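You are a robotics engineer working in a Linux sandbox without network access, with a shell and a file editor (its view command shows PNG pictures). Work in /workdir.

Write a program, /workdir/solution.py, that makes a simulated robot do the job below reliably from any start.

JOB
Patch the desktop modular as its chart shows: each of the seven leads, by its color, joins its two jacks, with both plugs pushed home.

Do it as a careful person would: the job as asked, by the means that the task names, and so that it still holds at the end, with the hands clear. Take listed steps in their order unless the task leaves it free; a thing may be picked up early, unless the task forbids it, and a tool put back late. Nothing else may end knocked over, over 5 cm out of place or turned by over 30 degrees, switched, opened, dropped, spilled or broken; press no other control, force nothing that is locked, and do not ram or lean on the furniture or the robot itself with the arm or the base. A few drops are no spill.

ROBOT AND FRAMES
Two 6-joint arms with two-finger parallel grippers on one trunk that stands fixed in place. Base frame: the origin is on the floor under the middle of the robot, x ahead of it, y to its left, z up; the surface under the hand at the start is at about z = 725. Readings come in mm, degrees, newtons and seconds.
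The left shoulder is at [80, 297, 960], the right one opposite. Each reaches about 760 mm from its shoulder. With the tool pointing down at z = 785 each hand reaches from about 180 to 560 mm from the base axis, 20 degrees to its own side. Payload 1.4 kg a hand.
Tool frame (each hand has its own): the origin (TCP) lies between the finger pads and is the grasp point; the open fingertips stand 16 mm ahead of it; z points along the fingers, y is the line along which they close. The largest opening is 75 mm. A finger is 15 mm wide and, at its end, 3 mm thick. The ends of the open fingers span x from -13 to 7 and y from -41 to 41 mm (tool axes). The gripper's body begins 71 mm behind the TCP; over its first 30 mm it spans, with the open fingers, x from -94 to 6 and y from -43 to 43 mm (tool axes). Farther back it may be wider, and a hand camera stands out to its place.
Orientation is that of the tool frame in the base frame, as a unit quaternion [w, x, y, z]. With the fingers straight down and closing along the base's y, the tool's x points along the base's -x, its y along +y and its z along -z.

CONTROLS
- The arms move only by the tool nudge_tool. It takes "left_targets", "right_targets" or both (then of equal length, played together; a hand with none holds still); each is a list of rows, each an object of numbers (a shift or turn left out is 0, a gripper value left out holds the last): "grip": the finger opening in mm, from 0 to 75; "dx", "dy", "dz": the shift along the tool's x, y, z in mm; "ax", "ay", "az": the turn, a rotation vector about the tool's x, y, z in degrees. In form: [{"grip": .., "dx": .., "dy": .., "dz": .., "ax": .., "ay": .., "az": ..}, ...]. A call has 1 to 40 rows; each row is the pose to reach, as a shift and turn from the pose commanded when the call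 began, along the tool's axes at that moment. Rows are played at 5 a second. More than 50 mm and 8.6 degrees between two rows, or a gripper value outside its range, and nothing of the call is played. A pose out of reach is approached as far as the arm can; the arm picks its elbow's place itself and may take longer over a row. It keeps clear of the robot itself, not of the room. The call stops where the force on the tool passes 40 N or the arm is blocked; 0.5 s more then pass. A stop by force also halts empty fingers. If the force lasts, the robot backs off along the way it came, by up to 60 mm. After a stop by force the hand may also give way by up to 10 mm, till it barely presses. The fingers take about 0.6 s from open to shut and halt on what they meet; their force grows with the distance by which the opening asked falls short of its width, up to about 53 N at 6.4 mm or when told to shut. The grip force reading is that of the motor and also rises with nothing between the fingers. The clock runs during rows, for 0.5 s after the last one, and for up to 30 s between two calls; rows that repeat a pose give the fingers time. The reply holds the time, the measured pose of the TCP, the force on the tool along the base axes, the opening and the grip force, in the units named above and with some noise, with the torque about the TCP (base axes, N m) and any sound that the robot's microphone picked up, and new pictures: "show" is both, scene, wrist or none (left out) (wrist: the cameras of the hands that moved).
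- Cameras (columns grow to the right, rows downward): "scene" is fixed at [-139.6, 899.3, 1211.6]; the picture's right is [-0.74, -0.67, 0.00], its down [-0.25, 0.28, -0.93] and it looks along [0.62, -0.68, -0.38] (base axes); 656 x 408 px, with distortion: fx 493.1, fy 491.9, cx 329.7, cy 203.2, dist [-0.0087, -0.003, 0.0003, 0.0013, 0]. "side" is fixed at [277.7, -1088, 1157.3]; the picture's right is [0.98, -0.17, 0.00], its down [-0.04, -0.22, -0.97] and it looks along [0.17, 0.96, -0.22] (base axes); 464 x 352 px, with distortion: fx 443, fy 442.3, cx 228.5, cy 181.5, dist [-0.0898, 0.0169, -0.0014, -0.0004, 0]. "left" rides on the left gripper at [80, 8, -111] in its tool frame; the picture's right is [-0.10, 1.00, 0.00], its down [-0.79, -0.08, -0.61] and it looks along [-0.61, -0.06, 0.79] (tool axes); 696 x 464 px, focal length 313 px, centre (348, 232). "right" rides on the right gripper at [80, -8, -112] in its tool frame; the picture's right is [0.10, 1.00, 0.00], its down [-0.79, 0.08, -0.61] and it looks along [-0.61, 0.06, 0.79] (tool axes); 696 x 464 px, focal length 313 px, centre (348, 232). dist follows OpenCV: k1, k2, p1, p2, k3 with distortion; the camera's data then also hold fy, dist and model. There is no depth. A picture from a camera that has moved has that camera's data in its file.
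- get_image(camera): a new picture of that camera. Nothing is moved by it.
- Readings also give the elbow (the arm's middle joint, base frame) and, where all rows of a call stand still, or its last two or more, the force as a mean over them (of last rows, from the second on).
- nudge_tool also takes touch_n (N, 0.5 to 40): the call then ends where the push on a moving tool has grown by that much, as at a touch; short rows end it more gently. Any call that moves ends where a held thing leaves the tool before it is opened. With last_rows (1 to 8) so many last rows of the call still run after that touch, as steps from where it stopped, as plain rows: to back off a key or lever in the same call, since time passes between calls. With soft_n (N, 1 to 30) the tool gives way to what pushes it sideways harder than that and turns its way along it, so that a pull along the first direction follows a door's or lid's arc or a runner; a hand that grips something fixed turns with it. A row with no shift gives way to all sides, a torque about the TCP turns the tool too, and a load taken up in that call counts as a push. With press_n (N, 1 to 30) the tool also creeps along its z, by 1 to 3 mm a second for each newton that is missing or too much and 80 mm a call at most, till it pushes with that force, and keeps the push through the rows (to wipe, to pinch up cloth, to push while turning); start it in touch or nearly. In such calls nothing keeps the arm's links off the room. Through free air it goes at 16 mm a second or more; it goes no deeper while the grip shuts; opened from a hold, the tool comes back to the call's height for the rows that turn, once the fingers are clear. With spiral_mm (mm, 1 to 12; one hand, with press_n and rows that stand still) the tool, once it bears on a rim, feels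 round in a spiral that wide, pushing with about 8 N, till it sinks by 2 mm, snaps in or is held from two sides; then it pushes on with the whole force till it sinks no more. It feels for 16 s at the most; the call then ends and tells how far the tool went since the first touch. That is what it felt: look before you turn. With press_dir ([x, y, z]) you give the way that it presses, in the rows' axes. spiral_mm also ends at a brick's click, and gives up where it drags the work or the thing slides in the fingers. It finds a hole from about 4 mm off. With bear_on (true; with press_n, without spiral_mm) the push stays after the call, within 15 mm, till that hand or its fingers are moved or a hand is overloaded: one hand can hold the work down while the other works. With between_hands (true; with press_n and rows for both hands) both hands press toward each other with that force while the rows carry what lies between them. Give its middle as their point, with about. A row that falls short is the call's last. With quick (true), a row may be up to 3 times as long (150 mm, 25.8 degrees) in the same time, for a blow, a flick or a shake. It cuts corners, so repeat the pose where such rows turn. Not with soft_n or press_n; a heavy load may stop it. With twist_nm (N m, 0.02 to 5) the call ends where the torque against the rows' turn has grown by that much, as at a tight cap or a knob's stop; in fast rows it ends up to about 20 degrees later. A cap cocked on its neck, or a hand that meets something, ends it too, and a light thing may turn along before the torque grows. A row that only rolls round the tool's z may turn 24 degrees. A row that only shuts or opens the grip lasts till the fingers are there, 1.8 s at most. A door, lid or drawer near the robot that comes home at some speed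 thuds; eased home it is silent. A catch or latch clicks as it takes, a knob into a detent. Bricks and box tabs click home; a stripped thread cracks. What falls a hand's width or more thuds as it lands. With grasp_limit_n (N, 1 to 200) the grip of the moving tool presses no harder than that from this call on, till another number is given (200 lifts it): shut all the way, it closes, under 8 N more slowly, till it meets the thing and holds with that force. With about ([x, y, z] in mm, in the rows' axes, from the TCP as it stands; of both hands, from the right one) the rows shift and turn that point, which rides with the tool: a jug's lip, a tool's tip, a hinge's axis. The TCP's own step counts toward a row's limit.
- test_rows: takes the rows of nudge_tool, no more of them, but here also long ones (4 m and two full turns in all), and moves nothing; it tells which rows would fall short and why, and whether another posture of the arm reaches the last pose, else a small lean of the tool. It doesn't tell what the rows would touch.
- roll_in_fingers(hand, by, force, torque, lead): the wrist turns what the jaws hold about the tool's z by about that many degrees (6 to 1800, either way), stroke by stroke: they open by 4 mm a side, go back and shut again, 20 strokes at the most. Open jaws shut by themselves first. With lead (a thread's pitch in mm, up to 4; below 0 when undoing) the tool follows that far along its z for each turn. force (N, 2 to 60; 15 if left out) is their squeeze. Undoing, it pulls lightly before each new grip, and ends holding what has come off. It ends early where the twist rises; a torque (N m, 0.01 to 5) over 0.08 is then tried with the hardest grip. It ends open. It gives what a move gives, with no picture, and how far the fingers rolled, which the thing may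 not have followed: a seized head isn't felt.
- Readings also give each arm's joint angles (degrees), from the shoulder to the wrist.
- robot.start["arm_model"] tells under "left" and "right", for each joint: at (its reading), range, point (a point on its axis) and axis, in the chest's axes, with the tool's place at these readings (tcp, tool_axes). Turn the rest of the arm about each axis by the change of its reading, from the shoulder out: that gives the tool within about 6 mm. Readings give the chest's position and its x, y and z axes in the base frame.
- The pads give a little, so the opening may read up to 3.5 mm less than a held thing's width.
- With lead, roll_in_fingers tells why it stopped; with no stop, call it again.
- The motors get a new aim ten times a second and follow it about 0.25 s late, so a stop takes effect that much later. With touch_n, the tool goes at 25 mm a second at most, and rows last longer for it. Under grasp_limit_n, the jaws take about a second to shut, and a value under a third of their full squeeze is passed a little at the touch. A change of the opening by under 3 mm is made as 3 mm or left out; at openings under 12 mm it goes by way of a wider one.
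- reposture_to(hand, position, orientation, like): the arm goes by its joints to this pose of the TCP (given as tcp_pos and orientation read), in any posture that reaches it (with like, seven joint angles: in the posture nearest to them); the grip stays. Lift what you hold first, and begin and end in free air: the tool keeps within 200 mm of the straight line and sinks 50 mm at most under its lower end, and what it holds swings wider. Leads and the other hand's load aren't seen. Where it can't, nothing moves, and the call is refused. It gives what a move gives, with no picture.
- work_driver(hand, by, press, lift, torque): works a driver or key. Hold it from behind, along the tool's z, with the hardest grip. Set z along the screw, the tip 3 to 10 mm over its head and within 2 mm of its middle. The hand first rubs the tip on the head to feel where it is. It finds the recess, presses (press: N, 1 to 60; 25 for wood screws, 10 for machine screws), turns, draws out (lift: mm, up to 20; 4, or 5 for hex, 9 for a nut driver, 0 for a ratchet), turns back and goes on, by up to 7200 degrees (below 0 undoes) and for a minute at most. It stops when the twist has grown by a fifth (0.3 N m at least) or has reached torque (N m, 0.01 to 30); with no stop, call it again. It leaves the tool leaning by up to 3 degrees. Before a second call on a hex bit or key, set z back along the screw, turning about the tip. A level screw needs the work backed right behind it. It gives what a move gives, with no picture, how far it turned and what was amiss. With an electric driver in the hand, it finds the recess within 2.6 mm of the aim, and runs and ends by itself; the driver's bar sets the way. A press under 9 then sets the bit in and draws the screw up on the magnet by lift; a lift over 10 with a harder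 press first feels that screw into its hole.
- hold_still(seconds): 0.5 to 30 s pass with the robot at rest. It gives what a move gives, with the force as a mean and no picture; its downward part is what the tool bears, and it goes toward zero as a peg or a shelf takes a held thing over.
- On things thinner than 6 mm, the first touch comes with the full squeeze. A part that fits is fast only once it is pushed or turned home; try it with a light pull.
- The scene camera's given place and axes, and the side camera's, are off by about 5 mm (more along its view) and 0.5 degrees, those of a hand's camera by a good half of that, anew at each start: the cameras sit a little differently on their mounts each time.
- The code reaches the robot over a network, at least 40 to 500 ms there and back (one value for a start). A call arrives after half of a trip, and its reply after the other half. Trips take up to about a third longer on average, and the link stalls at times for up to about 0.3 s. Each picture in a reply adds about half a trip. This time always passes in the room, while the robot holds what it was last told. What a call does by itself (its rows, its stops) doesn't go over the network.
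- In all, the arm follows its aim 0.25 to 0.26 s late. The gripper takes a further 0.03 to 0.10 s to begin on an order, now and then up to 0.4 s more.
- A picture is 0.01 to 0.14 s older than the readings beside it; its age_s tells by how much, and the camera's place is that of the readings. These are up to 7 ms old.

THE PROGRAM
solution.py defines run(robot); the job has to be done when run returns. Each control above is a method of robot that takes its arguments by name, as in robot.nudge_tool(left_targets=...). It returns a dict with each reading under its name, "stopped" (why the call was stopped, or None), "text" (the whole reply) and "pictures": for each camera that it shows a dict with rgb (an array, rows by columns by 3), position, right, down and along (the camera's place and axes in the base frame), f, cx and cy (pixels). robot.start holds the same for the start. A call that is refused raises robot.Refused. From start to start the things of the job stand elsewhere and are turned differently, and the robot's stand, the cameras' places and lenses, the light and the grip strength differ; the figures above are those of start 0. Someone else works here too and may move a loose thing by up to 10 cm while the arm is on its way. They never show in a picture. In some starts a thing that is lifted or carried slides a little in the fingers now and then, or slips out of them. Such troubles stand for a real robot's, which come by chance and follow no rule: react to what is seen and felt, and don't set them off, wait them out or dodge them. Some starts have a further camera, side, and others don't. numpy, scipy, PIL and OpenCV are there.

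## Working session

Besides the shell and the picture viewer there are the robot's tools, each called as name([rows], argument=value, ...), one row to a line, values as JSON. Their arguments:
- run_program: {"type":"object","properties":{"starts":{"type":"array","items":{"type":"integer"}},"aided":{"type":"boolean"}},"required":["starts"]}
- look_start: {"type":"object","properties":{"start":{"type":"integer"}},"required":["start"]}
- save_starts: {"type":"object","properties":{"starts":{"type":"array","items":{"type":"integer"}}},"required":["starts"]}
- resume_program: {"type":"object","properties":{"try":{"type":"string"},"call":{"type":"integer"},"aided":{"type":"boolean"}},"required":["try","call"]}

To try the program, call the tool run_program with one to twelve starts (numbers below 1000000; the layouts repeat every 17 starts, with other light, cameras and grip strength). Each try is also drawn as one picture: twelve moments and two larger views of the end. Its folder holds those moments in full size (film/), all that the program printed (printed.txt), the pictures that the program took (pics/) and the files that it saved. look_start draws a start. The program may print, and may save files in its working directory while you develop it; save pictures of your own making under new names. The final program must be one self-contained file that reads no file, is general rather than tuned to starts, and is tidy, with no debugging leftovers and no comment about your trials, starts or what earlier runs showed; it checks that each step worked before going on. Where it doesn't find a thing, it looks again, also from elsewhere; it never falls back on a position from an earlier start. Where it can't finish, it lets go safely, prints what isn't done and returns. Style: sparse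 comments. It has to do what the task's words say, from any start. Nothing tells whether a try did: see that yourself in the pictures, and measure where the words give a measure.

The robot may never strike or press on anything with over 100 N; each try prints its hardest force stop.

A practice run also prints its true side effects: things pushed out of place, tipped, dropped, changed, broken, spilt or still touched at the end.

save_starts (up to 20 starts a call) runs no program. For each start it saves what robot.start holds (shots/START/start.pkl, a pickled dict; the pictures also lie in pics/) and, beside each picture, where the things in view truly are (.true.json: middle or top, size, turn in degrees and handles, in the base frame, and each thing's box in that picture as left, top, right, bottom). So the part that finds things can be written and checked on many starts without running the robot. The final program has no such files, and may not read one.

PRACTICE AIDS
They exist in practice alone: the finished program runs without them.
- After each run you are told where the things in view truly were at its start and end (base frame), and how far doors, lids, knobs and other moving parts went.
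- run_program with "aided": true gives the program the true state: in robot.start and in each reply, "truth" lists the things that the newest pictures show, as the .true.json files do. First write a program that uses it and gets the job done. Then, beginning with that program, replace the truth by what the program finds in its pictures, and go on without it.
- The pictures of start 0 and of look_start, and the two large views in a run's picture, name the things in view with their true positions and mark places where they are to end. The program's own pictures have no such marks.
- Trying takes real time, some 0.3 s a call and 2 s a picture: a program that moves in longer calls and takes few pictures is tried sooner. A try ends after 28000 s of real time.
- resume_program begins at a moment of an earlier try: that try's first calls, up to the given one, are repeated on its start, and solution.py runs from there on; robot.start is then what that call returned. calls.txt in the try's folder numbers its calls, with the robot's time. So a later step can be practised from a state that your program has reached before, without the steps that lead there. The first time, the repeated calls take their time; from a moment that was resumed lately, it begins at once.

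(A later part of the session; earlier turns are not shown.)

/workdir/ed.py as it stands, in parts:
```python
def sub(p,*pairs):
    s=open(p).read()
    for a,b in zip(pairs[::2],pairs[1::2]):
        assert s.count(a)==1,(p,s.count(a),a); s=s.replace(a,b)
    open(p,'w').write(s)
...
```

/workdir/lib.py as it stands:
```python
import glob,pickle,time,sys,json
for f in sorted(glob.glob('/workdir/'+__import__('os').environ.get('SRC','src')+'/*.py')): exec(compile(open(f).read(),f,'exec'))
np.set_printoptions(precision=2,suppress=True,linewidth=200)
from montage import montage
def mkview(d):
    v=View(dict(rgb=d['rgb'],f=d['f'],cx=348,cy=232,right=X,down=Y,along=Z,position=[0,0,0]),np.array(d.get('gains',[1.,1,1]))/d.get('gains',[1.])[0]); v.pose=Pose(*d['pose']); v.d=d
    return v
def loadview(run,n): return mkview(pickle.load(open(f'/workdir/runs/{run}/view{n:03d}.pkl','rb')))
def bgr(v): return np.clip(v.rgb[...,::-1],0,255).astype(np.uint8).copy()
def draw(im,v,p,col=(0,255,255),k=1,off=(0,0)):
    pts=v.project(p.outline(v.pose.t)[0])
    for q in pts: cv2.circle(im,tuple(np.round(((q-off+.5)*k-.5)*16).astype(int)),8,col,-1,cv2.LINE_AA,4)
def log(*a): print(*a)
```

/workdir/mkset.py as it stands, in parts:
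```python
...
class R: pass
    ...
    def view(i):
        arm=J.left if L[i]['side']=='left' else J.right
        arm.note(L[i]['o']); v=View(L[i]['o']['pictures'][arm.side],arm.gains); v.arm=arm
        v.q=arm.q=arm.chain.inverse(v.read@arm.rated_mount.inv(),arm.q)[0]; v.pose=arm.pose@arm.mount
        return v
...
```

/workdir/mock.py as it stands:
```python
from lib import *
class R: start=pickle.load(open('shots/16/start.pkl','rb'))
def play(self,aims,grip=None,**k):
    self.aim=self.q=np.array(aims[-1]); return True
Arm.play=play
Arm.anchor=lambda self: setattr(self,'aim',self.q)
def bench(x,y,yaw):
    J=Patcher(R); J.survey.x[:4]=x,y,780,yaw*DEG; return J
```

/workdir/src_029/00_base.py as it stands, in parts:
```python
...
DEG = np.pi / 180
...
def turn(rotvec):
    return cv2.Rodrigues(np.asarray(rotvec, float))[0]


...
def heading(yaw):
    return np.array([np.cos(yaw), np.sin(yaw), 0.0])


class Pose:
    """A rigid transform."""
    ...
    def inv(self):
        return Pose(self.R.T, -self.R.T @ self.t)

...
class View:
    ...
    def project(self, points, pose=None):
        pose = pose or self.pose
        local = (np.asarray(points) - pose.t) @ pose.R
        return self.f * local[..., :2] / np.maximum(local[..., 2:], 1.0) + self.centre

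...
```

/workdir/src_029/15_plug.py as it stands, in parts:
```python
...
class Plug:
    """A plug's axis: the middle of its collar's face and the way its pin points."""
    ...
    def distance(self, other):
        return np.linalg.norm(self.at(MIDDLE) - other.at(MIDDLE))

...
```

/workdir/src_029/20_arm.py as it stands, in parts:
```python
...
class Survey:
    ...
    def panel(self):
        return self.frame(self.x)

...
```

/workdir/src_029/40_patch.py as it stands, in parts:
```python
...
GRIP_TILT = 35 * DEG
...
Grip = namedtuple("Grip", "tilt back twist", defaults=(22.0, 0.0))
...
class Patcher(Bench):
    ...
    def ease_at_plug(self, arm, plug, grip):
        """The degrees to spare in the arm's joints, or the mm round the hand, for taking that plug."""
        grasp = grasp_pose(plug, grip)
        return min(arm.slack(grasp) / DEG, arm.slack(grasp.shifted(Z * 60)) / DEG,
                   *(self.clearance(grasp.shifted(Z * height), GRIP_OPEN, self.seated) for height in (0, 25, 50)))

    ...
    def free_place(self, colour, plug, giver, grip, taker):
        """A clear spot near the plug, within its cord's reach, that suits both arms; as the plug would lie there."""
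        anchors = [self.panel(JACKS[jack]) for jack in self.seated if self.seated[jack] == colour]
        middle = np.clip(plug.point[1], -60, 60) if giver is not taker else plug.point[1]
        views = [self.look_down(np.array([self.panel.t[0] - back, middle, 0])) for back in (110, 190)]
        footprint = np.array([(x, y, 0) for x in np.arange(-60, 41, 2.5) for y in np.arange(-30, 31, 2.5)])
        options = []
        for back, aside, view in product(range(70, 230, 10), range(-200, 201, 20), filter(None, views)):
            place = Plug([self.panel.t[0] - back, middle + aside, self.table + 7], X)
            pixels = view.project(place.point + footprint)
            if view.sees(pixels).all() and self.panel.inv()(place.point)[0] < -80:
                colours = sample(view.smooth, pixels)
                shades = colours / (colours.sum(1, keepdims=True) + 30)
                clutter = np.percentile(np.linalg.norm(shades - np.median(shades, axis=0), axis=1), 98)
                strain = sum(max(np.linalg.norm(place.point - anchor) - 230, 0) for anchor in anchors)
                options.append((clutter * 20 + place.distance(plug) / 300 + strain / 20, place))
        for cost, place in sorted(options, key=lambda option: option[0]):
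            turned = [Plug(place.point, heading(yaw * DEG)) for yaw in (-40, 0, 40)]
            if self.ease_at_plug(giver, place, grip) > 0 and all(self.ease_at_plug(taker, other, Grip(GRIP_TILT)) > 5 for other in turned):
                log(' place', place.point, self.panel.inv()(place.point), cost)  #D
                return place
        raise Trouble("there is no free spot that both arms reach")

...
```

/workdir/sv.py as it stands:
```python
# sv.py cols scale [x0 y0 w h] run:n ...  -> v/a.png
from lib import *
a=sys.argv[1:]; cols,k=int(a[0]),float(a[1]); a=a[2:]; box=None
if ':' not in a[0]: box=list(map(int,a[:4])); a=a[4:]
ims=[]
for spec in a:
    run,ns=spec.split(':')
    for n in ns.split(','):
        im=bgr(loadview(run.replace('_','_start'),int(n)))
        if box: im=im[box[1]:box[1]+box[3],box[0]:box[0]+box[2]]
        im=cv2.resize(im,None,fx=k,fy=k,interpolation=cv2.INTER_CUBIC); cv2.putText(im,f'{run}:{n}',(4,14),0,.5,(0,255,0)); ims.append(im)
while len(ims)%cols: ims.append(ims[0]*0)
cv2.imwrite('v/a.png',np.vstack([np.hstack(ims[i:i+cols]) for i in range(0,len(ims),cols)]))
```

```bash
cd /workdir; python3 sv.py 3 1.25 148 40 400 350 029_245:107,108,109,111 029_243:108,109,110,112,114
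```

```text
(no output)
```

View /workdir/v/a.png

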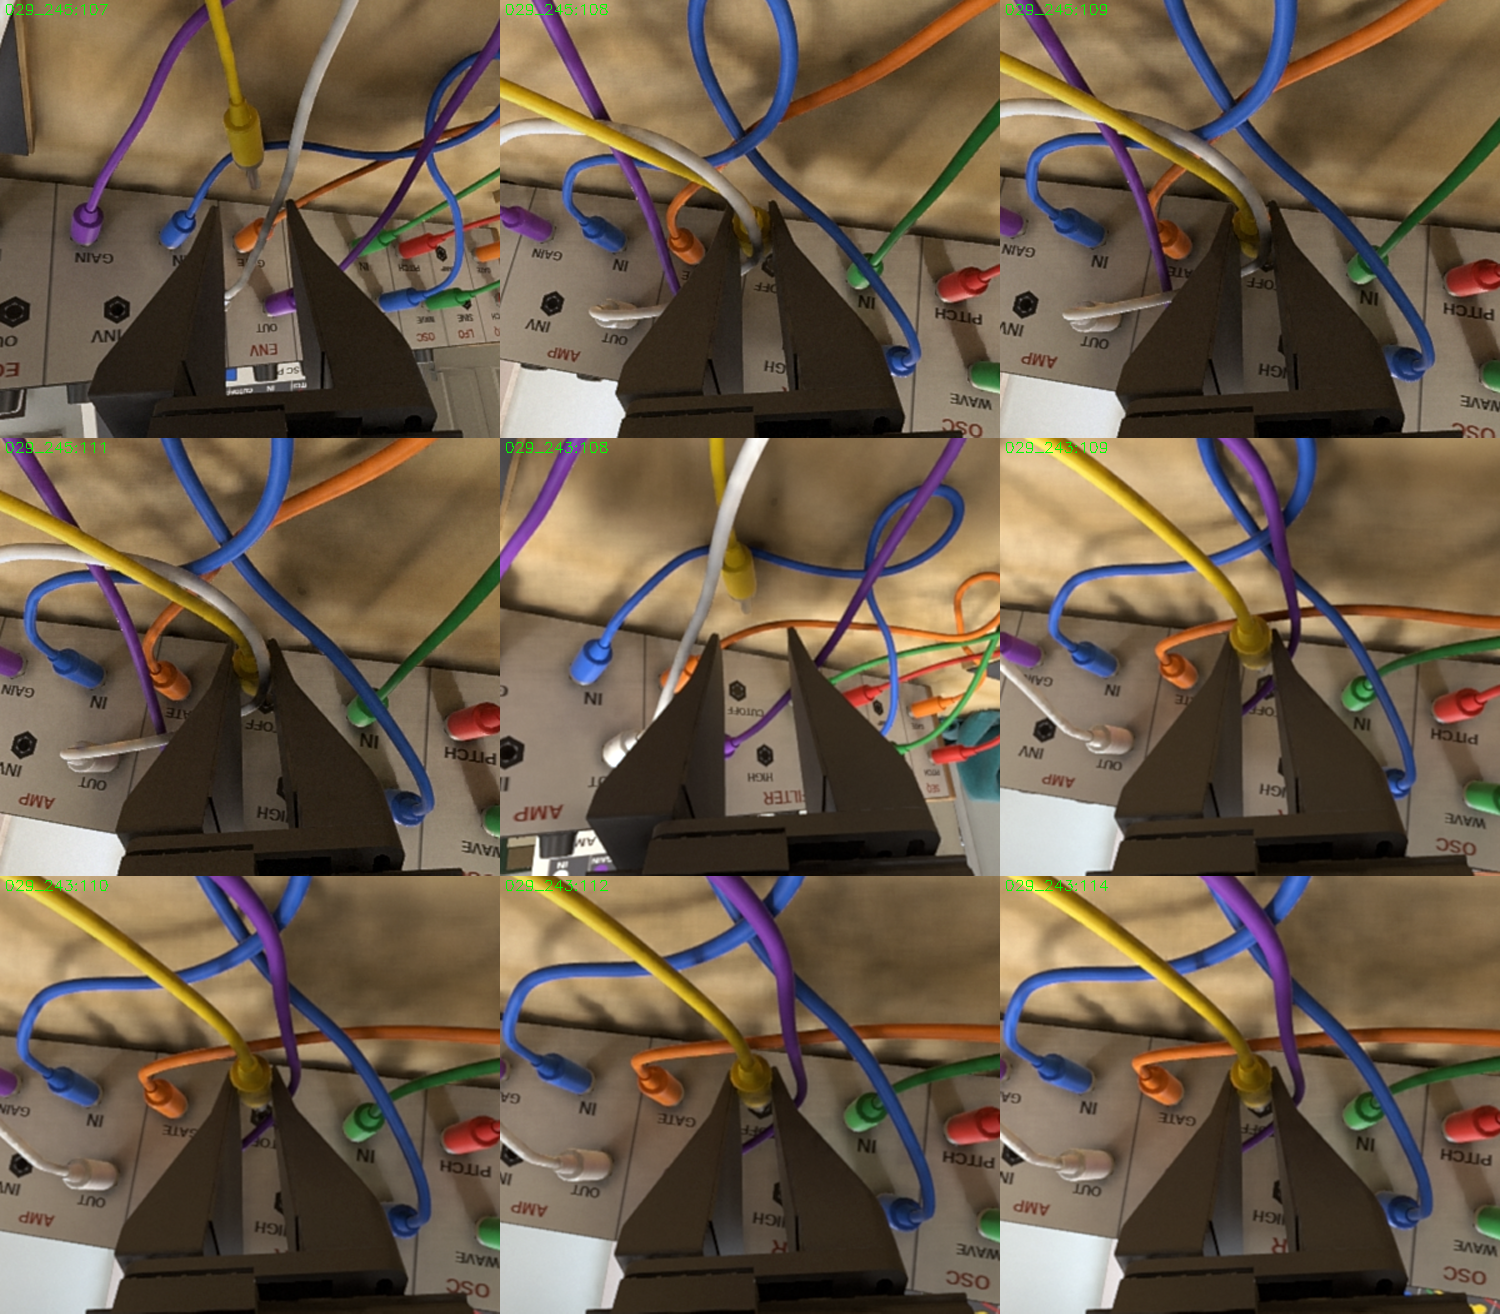

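```bash
cd /workdir; for d in runs/029*; do echo "== $d $(grep '^calibrated right' $d/log.txt | cut -c24-60)"; grep "^PATCH.*yellow\|^ place" $d/log.txt | cut -c1-130; done
```

```text
== runs/029_start241 e [483.18 271.99 783.52] 2.8571664684
PATCH 1080 yellow 13 left [-100.4  -327.97  -31.53] 3 [20, 20, -57, -57] roll -12
PATCH 1174 yellow 1 left [-111.49 -330.55  -35.12] -74 [20, 20, -57, -59] roll 0
== runs/029_start242 e [519.22 195.57 780.83] -1.013724935
PATCH 1155 yellow 13 left [ -97.68 -366.01  -34.48] 2 [16, 20, -57, -57] roll -12
PATCH 1274 yellow 1 left [-115.49 -321.8   -40.37] -75 [20, 20, -57, -59] roll 0
== runs/029_start243 e [488.21  89.17 779.9 ] 2.9505595852
PATCH 1114 yellow 13 right [-114.57 -315.95  -35.5 ] -1 [-57, -59, -4, -4] roll -12
 place [408.21   0.   731.9 ] [-84.48 -84.93 -48.  ] 2.699058537026207
PATCH 1170 yellow 13 left [-75.5  -52.76 -48.17] 42 [12, 12, -4, -4] roll -12
PATCH 1411 yellow 1 left [-120.44 -335.65  -33.77] -70 [17, 20, -57, -57] roll 0
== runs/029_start244 e [562.01 230.89 779.63] 4.7148286542
PATCH 1218 yellow 13 left [-131.61 -347.92  -34.86] -2 [20, 20, -57, -57] roll -12
PATCH 1312 yellow 1 left [-144.54 -324.69  -39.23] -77 [20, 20, -57, -59] roll 0
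== runs/029_start245 e [488.4   84.   778.46] 1.3868334801
PATCH 1098 yellow 13 right [ -75.4  -349.92  -33.55] 2 [-57, -59, -3, -3] roll -12
 place [408.4  -20.   730.46] [ -82.49 -102.04  -48.  ] 2.6400159042249287
PATCH 1147 yellow 13 left [-78.44 -90.79 -44.54] 33 [20, 20, -3, -3] roll -12
PATCH 1303 yellow 13 right [-81.94 -98.23 -40.79] 75 [-57, -59, -3, -3] roll -12
 place [368.4  -16.18 730.46] [-122.39  -97.25  -48.  ] 3.0145302267361465
PATCH 1348 yellow 13 left [-112.48  -83.77  -48.22] 43 [13, 9, -3, -3] roll -12
PATCH 1499 yellow 1 left [-103.5  -304.96  -33.76] -68 [20, 20, -57, -57] roll 0
== runs/029_start246 e [539.99 235.36 779.97] -1.067189055
PATCH 1362 yellow 13 left [ -71.88 -296.72  -34.  ] 2 [20, 20, -57, -57] roll -12
PATCH 1470 yellow 1 left [ -80.66 -312.75  -33.93] -64 [20, 20, -57, -57] roll 0
== runs/029_start247 e [506.26 100.51 778.95] -3.394596238
PATCH 1272 yellow 13 right [ -76.82 -341.78  -35.69] 1 [-57, -59, -39, -39] roll -12
 place [366.26 -60.   730.95] [-130.25 -168.52  -48.  ] 2.812161970543892
PATCH 1326 yellow 13 left [-131.79 -145.17  -48.03] 39 [17, 13, -39, -39] roll -12
PATCH 1439 yellow 1 left [ -96.83 -331.13  -35.73] -77 [20, 20, -57, -57] roll 0
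== runs/029_start248 e [503.4  156.21 778.95] -5.006287753
PATCH 1268 yellow 13 left [ -72.19 -299.68  -33.09] -3 [20, 20, -57, -57] roll -12
PATCH 1369 yellow 1 left [ -80.7  -320.99  -34.55] -74 [20, 20, -57, -59] roll 0
== runs/029_start249 e [518.9  141.78 778.83] 4.3145319989
PATCH 1217 yellow 13 left [-139.4  -355.41  -41.29] 0 [-57, -59, -57, -57] roll -12
 place [418.9  -60.   730.83] [-114.9  -193.68  -48.  ] 2.101231958159114
PATCH 1263 yellow 13 left [-109.63 -188.32  -36.88] 8 [20, 20, -57, -57] roll -12
PATCH 1352 yellow 1 left [-153.32 -329.35  -39.58] -80 [20, 20, -57, -59] roll 0
== runs/029_start250 e [478.31 187.01 779.65] 3.7651364567
PATCH 1040 yellow 13 left [ -96.32 -353.4   -39.82] 4 [14, 17, -57, -57] roll -12
PATCH 1130 yellow 1 left [-113.77 -329.92  -40.97] -74 [20, 20, -57, -59] roll 0
== runs/029_start253 e [506.43 147.04 781.27] 1.0096201554
PATCH 1156 yellow 13 left [ -65.05 -314.01  -31.54] 2 [-57, 0, -57, -57] roll -12
PATCH 1254 yellow 1 left [ -80.6  -315.26  -33.35] -62 [20, 20, -57, -57] roll 0
== runs/029_start257 e [539.23 128.41 779.89] 5.7700299242
PATCH 1240 yellow 13 left [-134.15 -288.99  -30.86] 3 [-57, -7, -57, -57] roll -12
 place [359.23 -80.   731.89] [-200.04 -189.26  -48.  ] 1.2024102913099433
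PATCH 1285 yellow 13 left [-194.47 -187.27  -31.35] 9 [16, 11, -57, -57] roll -12
PATCH 1389 yellow 1 left [-141.57 -319.11  -30.18] -69 [20, 20, -57, -57] roll 0
```

```bash
cd /workdir; cat > t62.py <<'E'
from mock import *
J=bench(500,70,0)
for yaw in (-40,0,20,40):
    print('yaw',yaw,'left | right ; cols y=-280..40')
    for x in range(420,279,-28):
        print(x,*[' '.join('%3d'%np.clip(J.ease_at_plug(a,Plug([x,y,737],heading(yaw*DEG)),Grip(GRIP_TILT)),-9,30) for y in range(-280,41,40))+' |' for a in J.arms])
E
python3 t62.py; grep -n "relay" runs/029_start245/log.txt; grep -n "get_image" runs/029_start245/calls.txt | wc -l; python3 sv.py 2 1 029_245:102,103,104,105
```

```text
yaw -40 left | right ; cols y=-280..40
420  -9   7  30  30  30  30  30  30  30 |  30  30  30  30  30  30  28  24  17 |
392  -9  21  30  30  30  30  30  30  30 |  30  30  30  30  30  29  25  21  17 |
364  -9  30  30  30  30  30  30  30  30 |  23  28  30  30  30  25  21  17  14 |
336   6  21  21  21  21  21  21  21  21 |  12  12  12  12  12  12  12  12  10 |
308  -6  -6  -6  -6  -6  -6  -6  -6  -6 |  -9  -9  -9  -9  -9  -9  -9  -9  -9 |
280  -9  -9  -9  -9  -9  -9  -9  -9  -9 |  -9  -9  -9  -9  -9  -9  -9  -9  -9 |
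yaw 0 left | right ; cols y=-280..40
420  -9  -9  -9  21  30  30  30  30  30 |  25  27  30  30  30  30  30  30  30 |
392  -9  -9  -9  30  30  30  30  30  30 |  18  20  24  28  30  30  30  30  30 |
364  -9  -9   5   7   7   7   7   7   7 |   8   8   8   8   8   8   8   8   8 |
336  -9  -9  -9  -9  -9  -9  -9  -9  -9 |  -9  -9  -9  -9  -9  -9  -9  -9  -9 |
308  -9  -9  -9  -9  -9  -9  -9  -9  -9 |  -9  -9  -9  -9  -9  -9  -9  -9  -9 |
280  -9  -9  -9  -9  -9  -9  -9  -9  -9 |  -9  -9  -9  -9  -9  -9  -9  -9  -9 |
yaw 20 left | right ; cols y=-280..40
420  -9  -9  -9  -9  13  30  30  30  30 |  27  27  28  30  30  30  30  30  30 |
392  -9  -9  -9  -9  23  30  30  30  30 |  20  20  22  25  30  30  30  30  30 |
364  -9  -9  -9  -9  14  14  14  14  14 |  14  14  15  19  20  20  20  20  20 |
336  -9  -9  -9  -9  -9  -9  -9  -9  -9 |  -7  -7  -7  -7  -7  -7  -7  -7  -7 |
308  -9  -9  -9  -9  -9  -9  -9  -9  -9 |  -9  -9  -9  -9  -9  -9  -9  -9  -9 |
280  -9  -9  -9  -9  -9  -9  -9  -9  -9 |  -9  -9  -9  -9  -9  -9  -9  -9  -9 |
yaw 40 left | right ; cols y=-280..40
420  -9  -9  -9  -9  -9  -9  17  24  28 |  30  30  30  30  30  30  30  30  30 |
392  -9  -9  -9  -9  -9   6  17  21  25 |  26  25  25  27  30  30  30  30  30 |
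364  -9  -9  -9  -9  -9   9  14  17  21 |  20  18  18  20  24  29  30  30  30 |
336  -9  -9  -9  -9  -9   7  10  11  11 |  13  12  12  14  18  22  22  22  22 |
308  -9  -9  -9  -9  -9  -9  -9  -9  -9 |  -5  -5  -5  -5  -5  -5  -5  -5  -5 |
280  -9  -9  -9  -9  -9  -9  -9  -9  -9 |  -9  -9  -9  -9  -9  -9  -9  -9  -9 |
790: relay right 35.0 22 0.0 28.820901365219324
968: relay right 35.0 22 0.0 14.40814344741332
143
```

View /workdir/v/a.png

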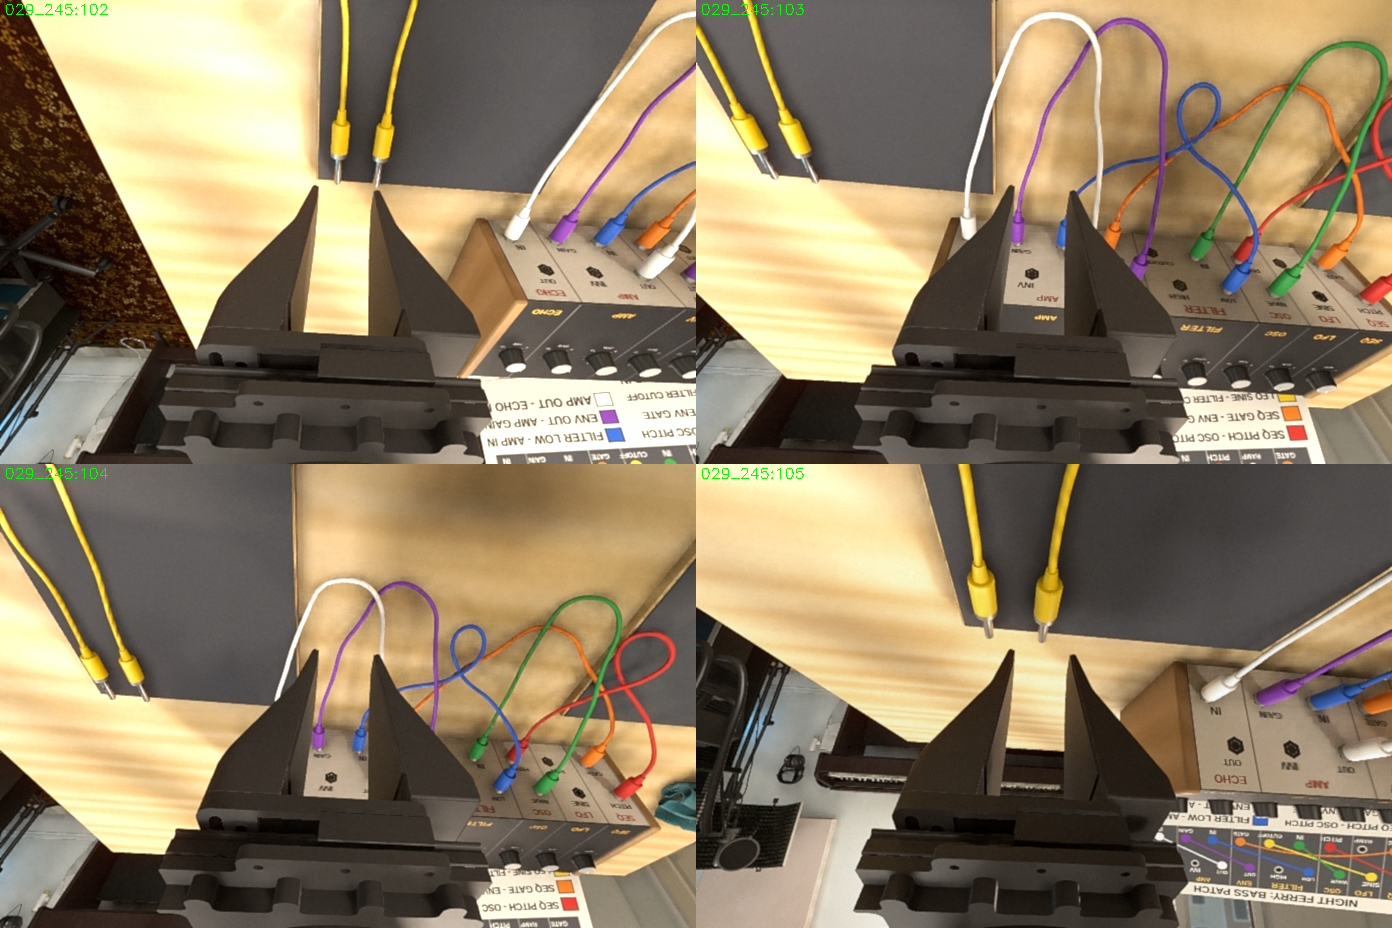

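```bash
cd /workdir; python3 - <<'E'
from ed import *
sub('src/40_patch.py','''        for back, aside, view in product(range(70, 230, 10), range(-200, 201, 20), filter(None, views)):
            place = Plug([self.panel.t[0] - back, middle + aside, self.table + 7], X)
            pixels = view.project(place.point + footprint)
''','''        for back, aside, yaw, view in product(range(80, 230, 15), range(-200, 201, 20), (0, -25, 25), filter(None, views)):
            place = Plug([self.panel.t[0] - back, middle + aside, self.table + 7], heading(yaw * DEG))
            pixels = view.project(Pose(turn(Z * place.yaw), place.point)(footprint))
''','''clutter * 20 + place.distance(plug) / 300 + strain / 20, place))''','''clutter * 20 + place.distance(plug) / 300 + strain / 20 + abs(yaw) / 100, place))''',
'''            turned = [Plug(place.point, heading(yaw * DEG)) for yaw in (-40, 0, 40)]
''','''            # Once it is let go, the trailing cord may turn the plug.
            swing = np.clip((place.point[1] - plug.point[1]) / 4, -40, 40)
            turned = [Plug(place.point, heading(place.yaw + yaw * DEG)) for yaw in (swing, -20, 20)]
''',"log(' place', place.point, self.panel.inv()(place.point), cost)","log(' place', place.point, round(place.yaw / DEG), self.panel.inv()(place.point), cost)",
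'for other in turned):','for other in turned):')
E
cat > t63.py <<'E'
from mock import *
import re
ims=[]
for run in ('029_start243','029_start245','029_start247','029_start249','029_start257'):
    L=open(f'runs/{run}/log.txt').read().split('\n')
    c=[l for l in L if l.startswith('calibrated right')][0]; m=re.match(r'.*?\[(.*?)\] (\S+)',c); p=list(map(float,m[1].split()))
    J=bench(p[0],p[1],float(m[2])); J.survey.x[2]=p[2]
    i=[k for k,l in enumerate(L) if l.startswith(' relay')][0]
    n=int([l for l in L[i:] if l.startswith(' hover')][0].split()[1])
    pl=[l for l in L[:i] if l.startswith('PATCH')][-1]; q=np.array(re.search(r'\[(.*?)\]',pl)[1].split(),float)
    views=[loadview(run,n-2),loadview(run,n-1)]; it=iter(views); J.look_down=lambda place:next(it)
    J.seated={j:'red' for j in (0,2,3,5,6,9,11,12,14,15,16,17)}
    t=time.time(); place=J.free_place('yellow',Plug(J.panel(q),X),J.right,Grip(GRIP_TILT),J.left); print(run,J.panel(q),time.time()-t)
    im=bgr(views[0]); draw(im,views[0],place); ims.append(im[:300])
ims.append(ims[0]*0); cv2.imwrite('v/a.png',np.vstack([np.hstack(ims[i:i+2]) for i in (0,2,4)]))
E
python3 t63.py
```

```text
 place [ 363.21 -140.    731.9 ] 0 [-136.63 -222.43  -48.  ] 0.4177301771545692
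029_start243 [ 390.06 -232.26  744.4 ] 1.615851879119873
 place [ 393.4  -200.    730.46] -25 [-101.85 -281.62  -48.  ] 0.6127979562151724
029_start245 [ 421.49 -267.64  744.91] 2.8971621990203857
 place [ 366.26 -140.    730.95] 0 [-125.51 -248.38  -48.  ] 0.4776808404810967
029_start247 [ 409.34 -236.12  743.26] 1.8404264450073242
 place [ 378.9  -140.    730.83] 0 [-160.8  -270.45  -48.  ] 0.37801371603350775
029_start249 [ 406.63 -223.11  737.54] 1.6068177223205566
 place [ 414.23 -120.    731.89] 0 [-149.34 -234.58  -48.  ] 0.2921900399604581
029_start257 [ 434.81 -172.6   749.03] 0.7679445743560791
```

View /workdir/v/a.png

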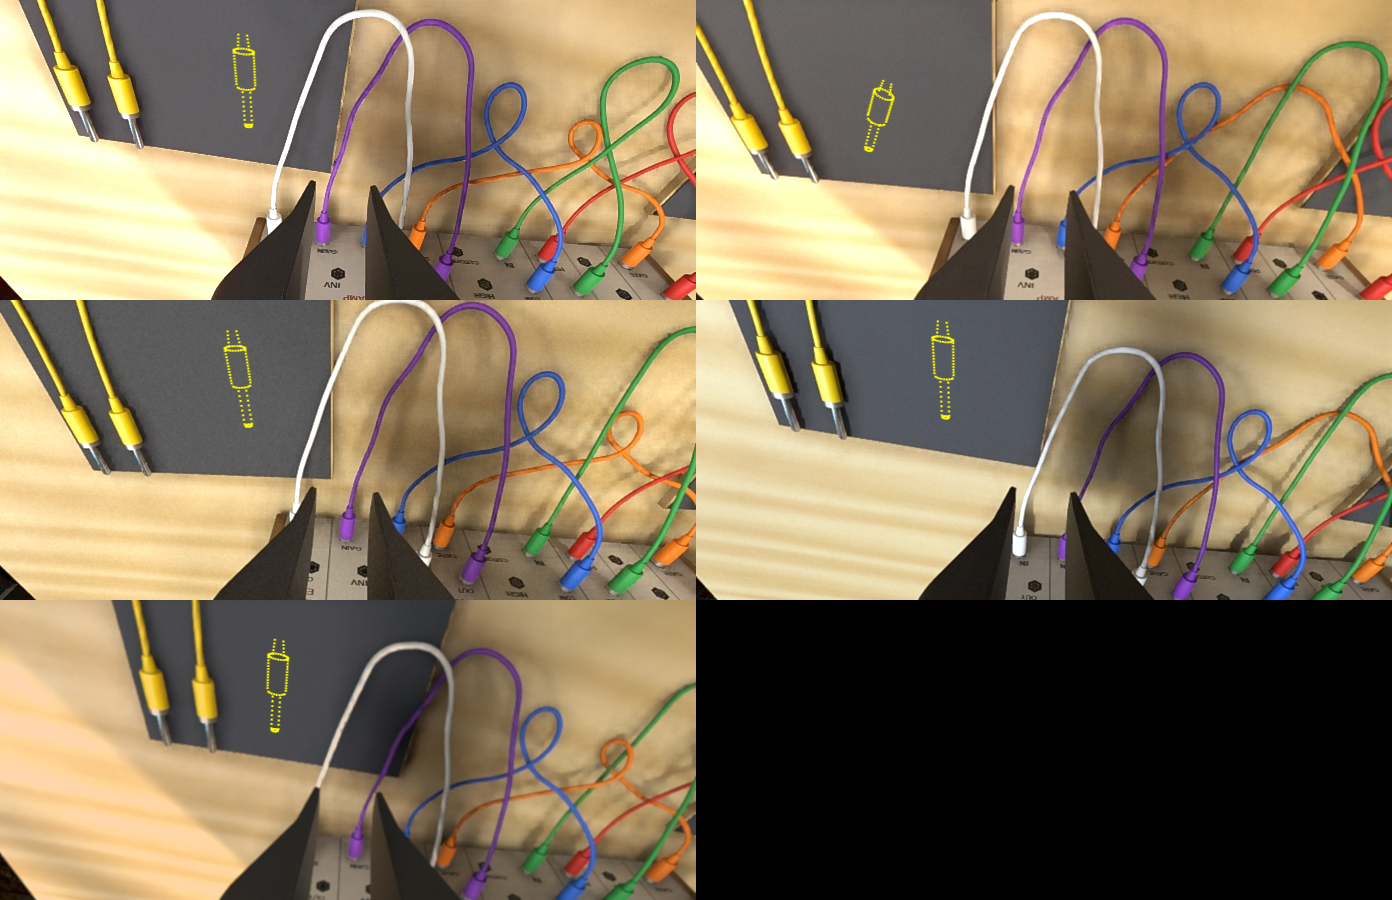

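```bash
cd /workdir; python3 - <<'E'
from ed import *
sub('src/40_patch.py','''            # Once it is let go, the trailing cord may turn the plug.
            swing = np.clip((place.point[1] - plug.point[1]) / 4, -40, 40)
            turned = [Plug(place.point, heading(place.yaw + yaw * DEG)) for yaw in (swing, -20, 20)]
''','''            # Once it is let go, the cord may turn the plug back, or the way that it trails.
            yaws = np.r_[plug.yaw, place.yaw + np.array([(place.point[1] - plug.point[1]) / 4, -20, 20]) * DEG]
            turned = [Plug(place.point, heading(yaw)) for yaw in yaws.clip(-40 * DEG, 40 * DEG)]
''')
E
python3 t63.py; ./mk.sh e12.py
```

```text
 place [ 363.21 -140.    731.9 ] 0 [-136.63 -222.43  -48.  ] 0.4177301771545692
029_start243 [ 390.06 -232.26  744.4 ] 1.472801685333252
 place [ 408.4  -180.    730.46] -25 [ -86.37 -261.99  -48.  ] 0.6528611787008873
029_start245 [ 421.49 -267.64  744.91] 3.475503444671631
 place [ 366.26 -140.    730.95] 0 [-125.51 -248.38  -48.  ] 0.4776808404810967
029_start247 [ 409.34 -236.12  743.26] 2.1108312606811523
 place [ 378.9  -140.    730.83] 0 [-160.8  -270.45  -48.  ] 0.37801371603350775
029_start249 [ 406.63 -223.11  737.54] 1.2309849262237549
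 place [ 414.23 -120.    731.89] 0 [-149.34 -234.58  -48.  ] 0.2921900399604581
029_start257 [ 434.81 -172.6   749.03] 1.2964932918548584
```

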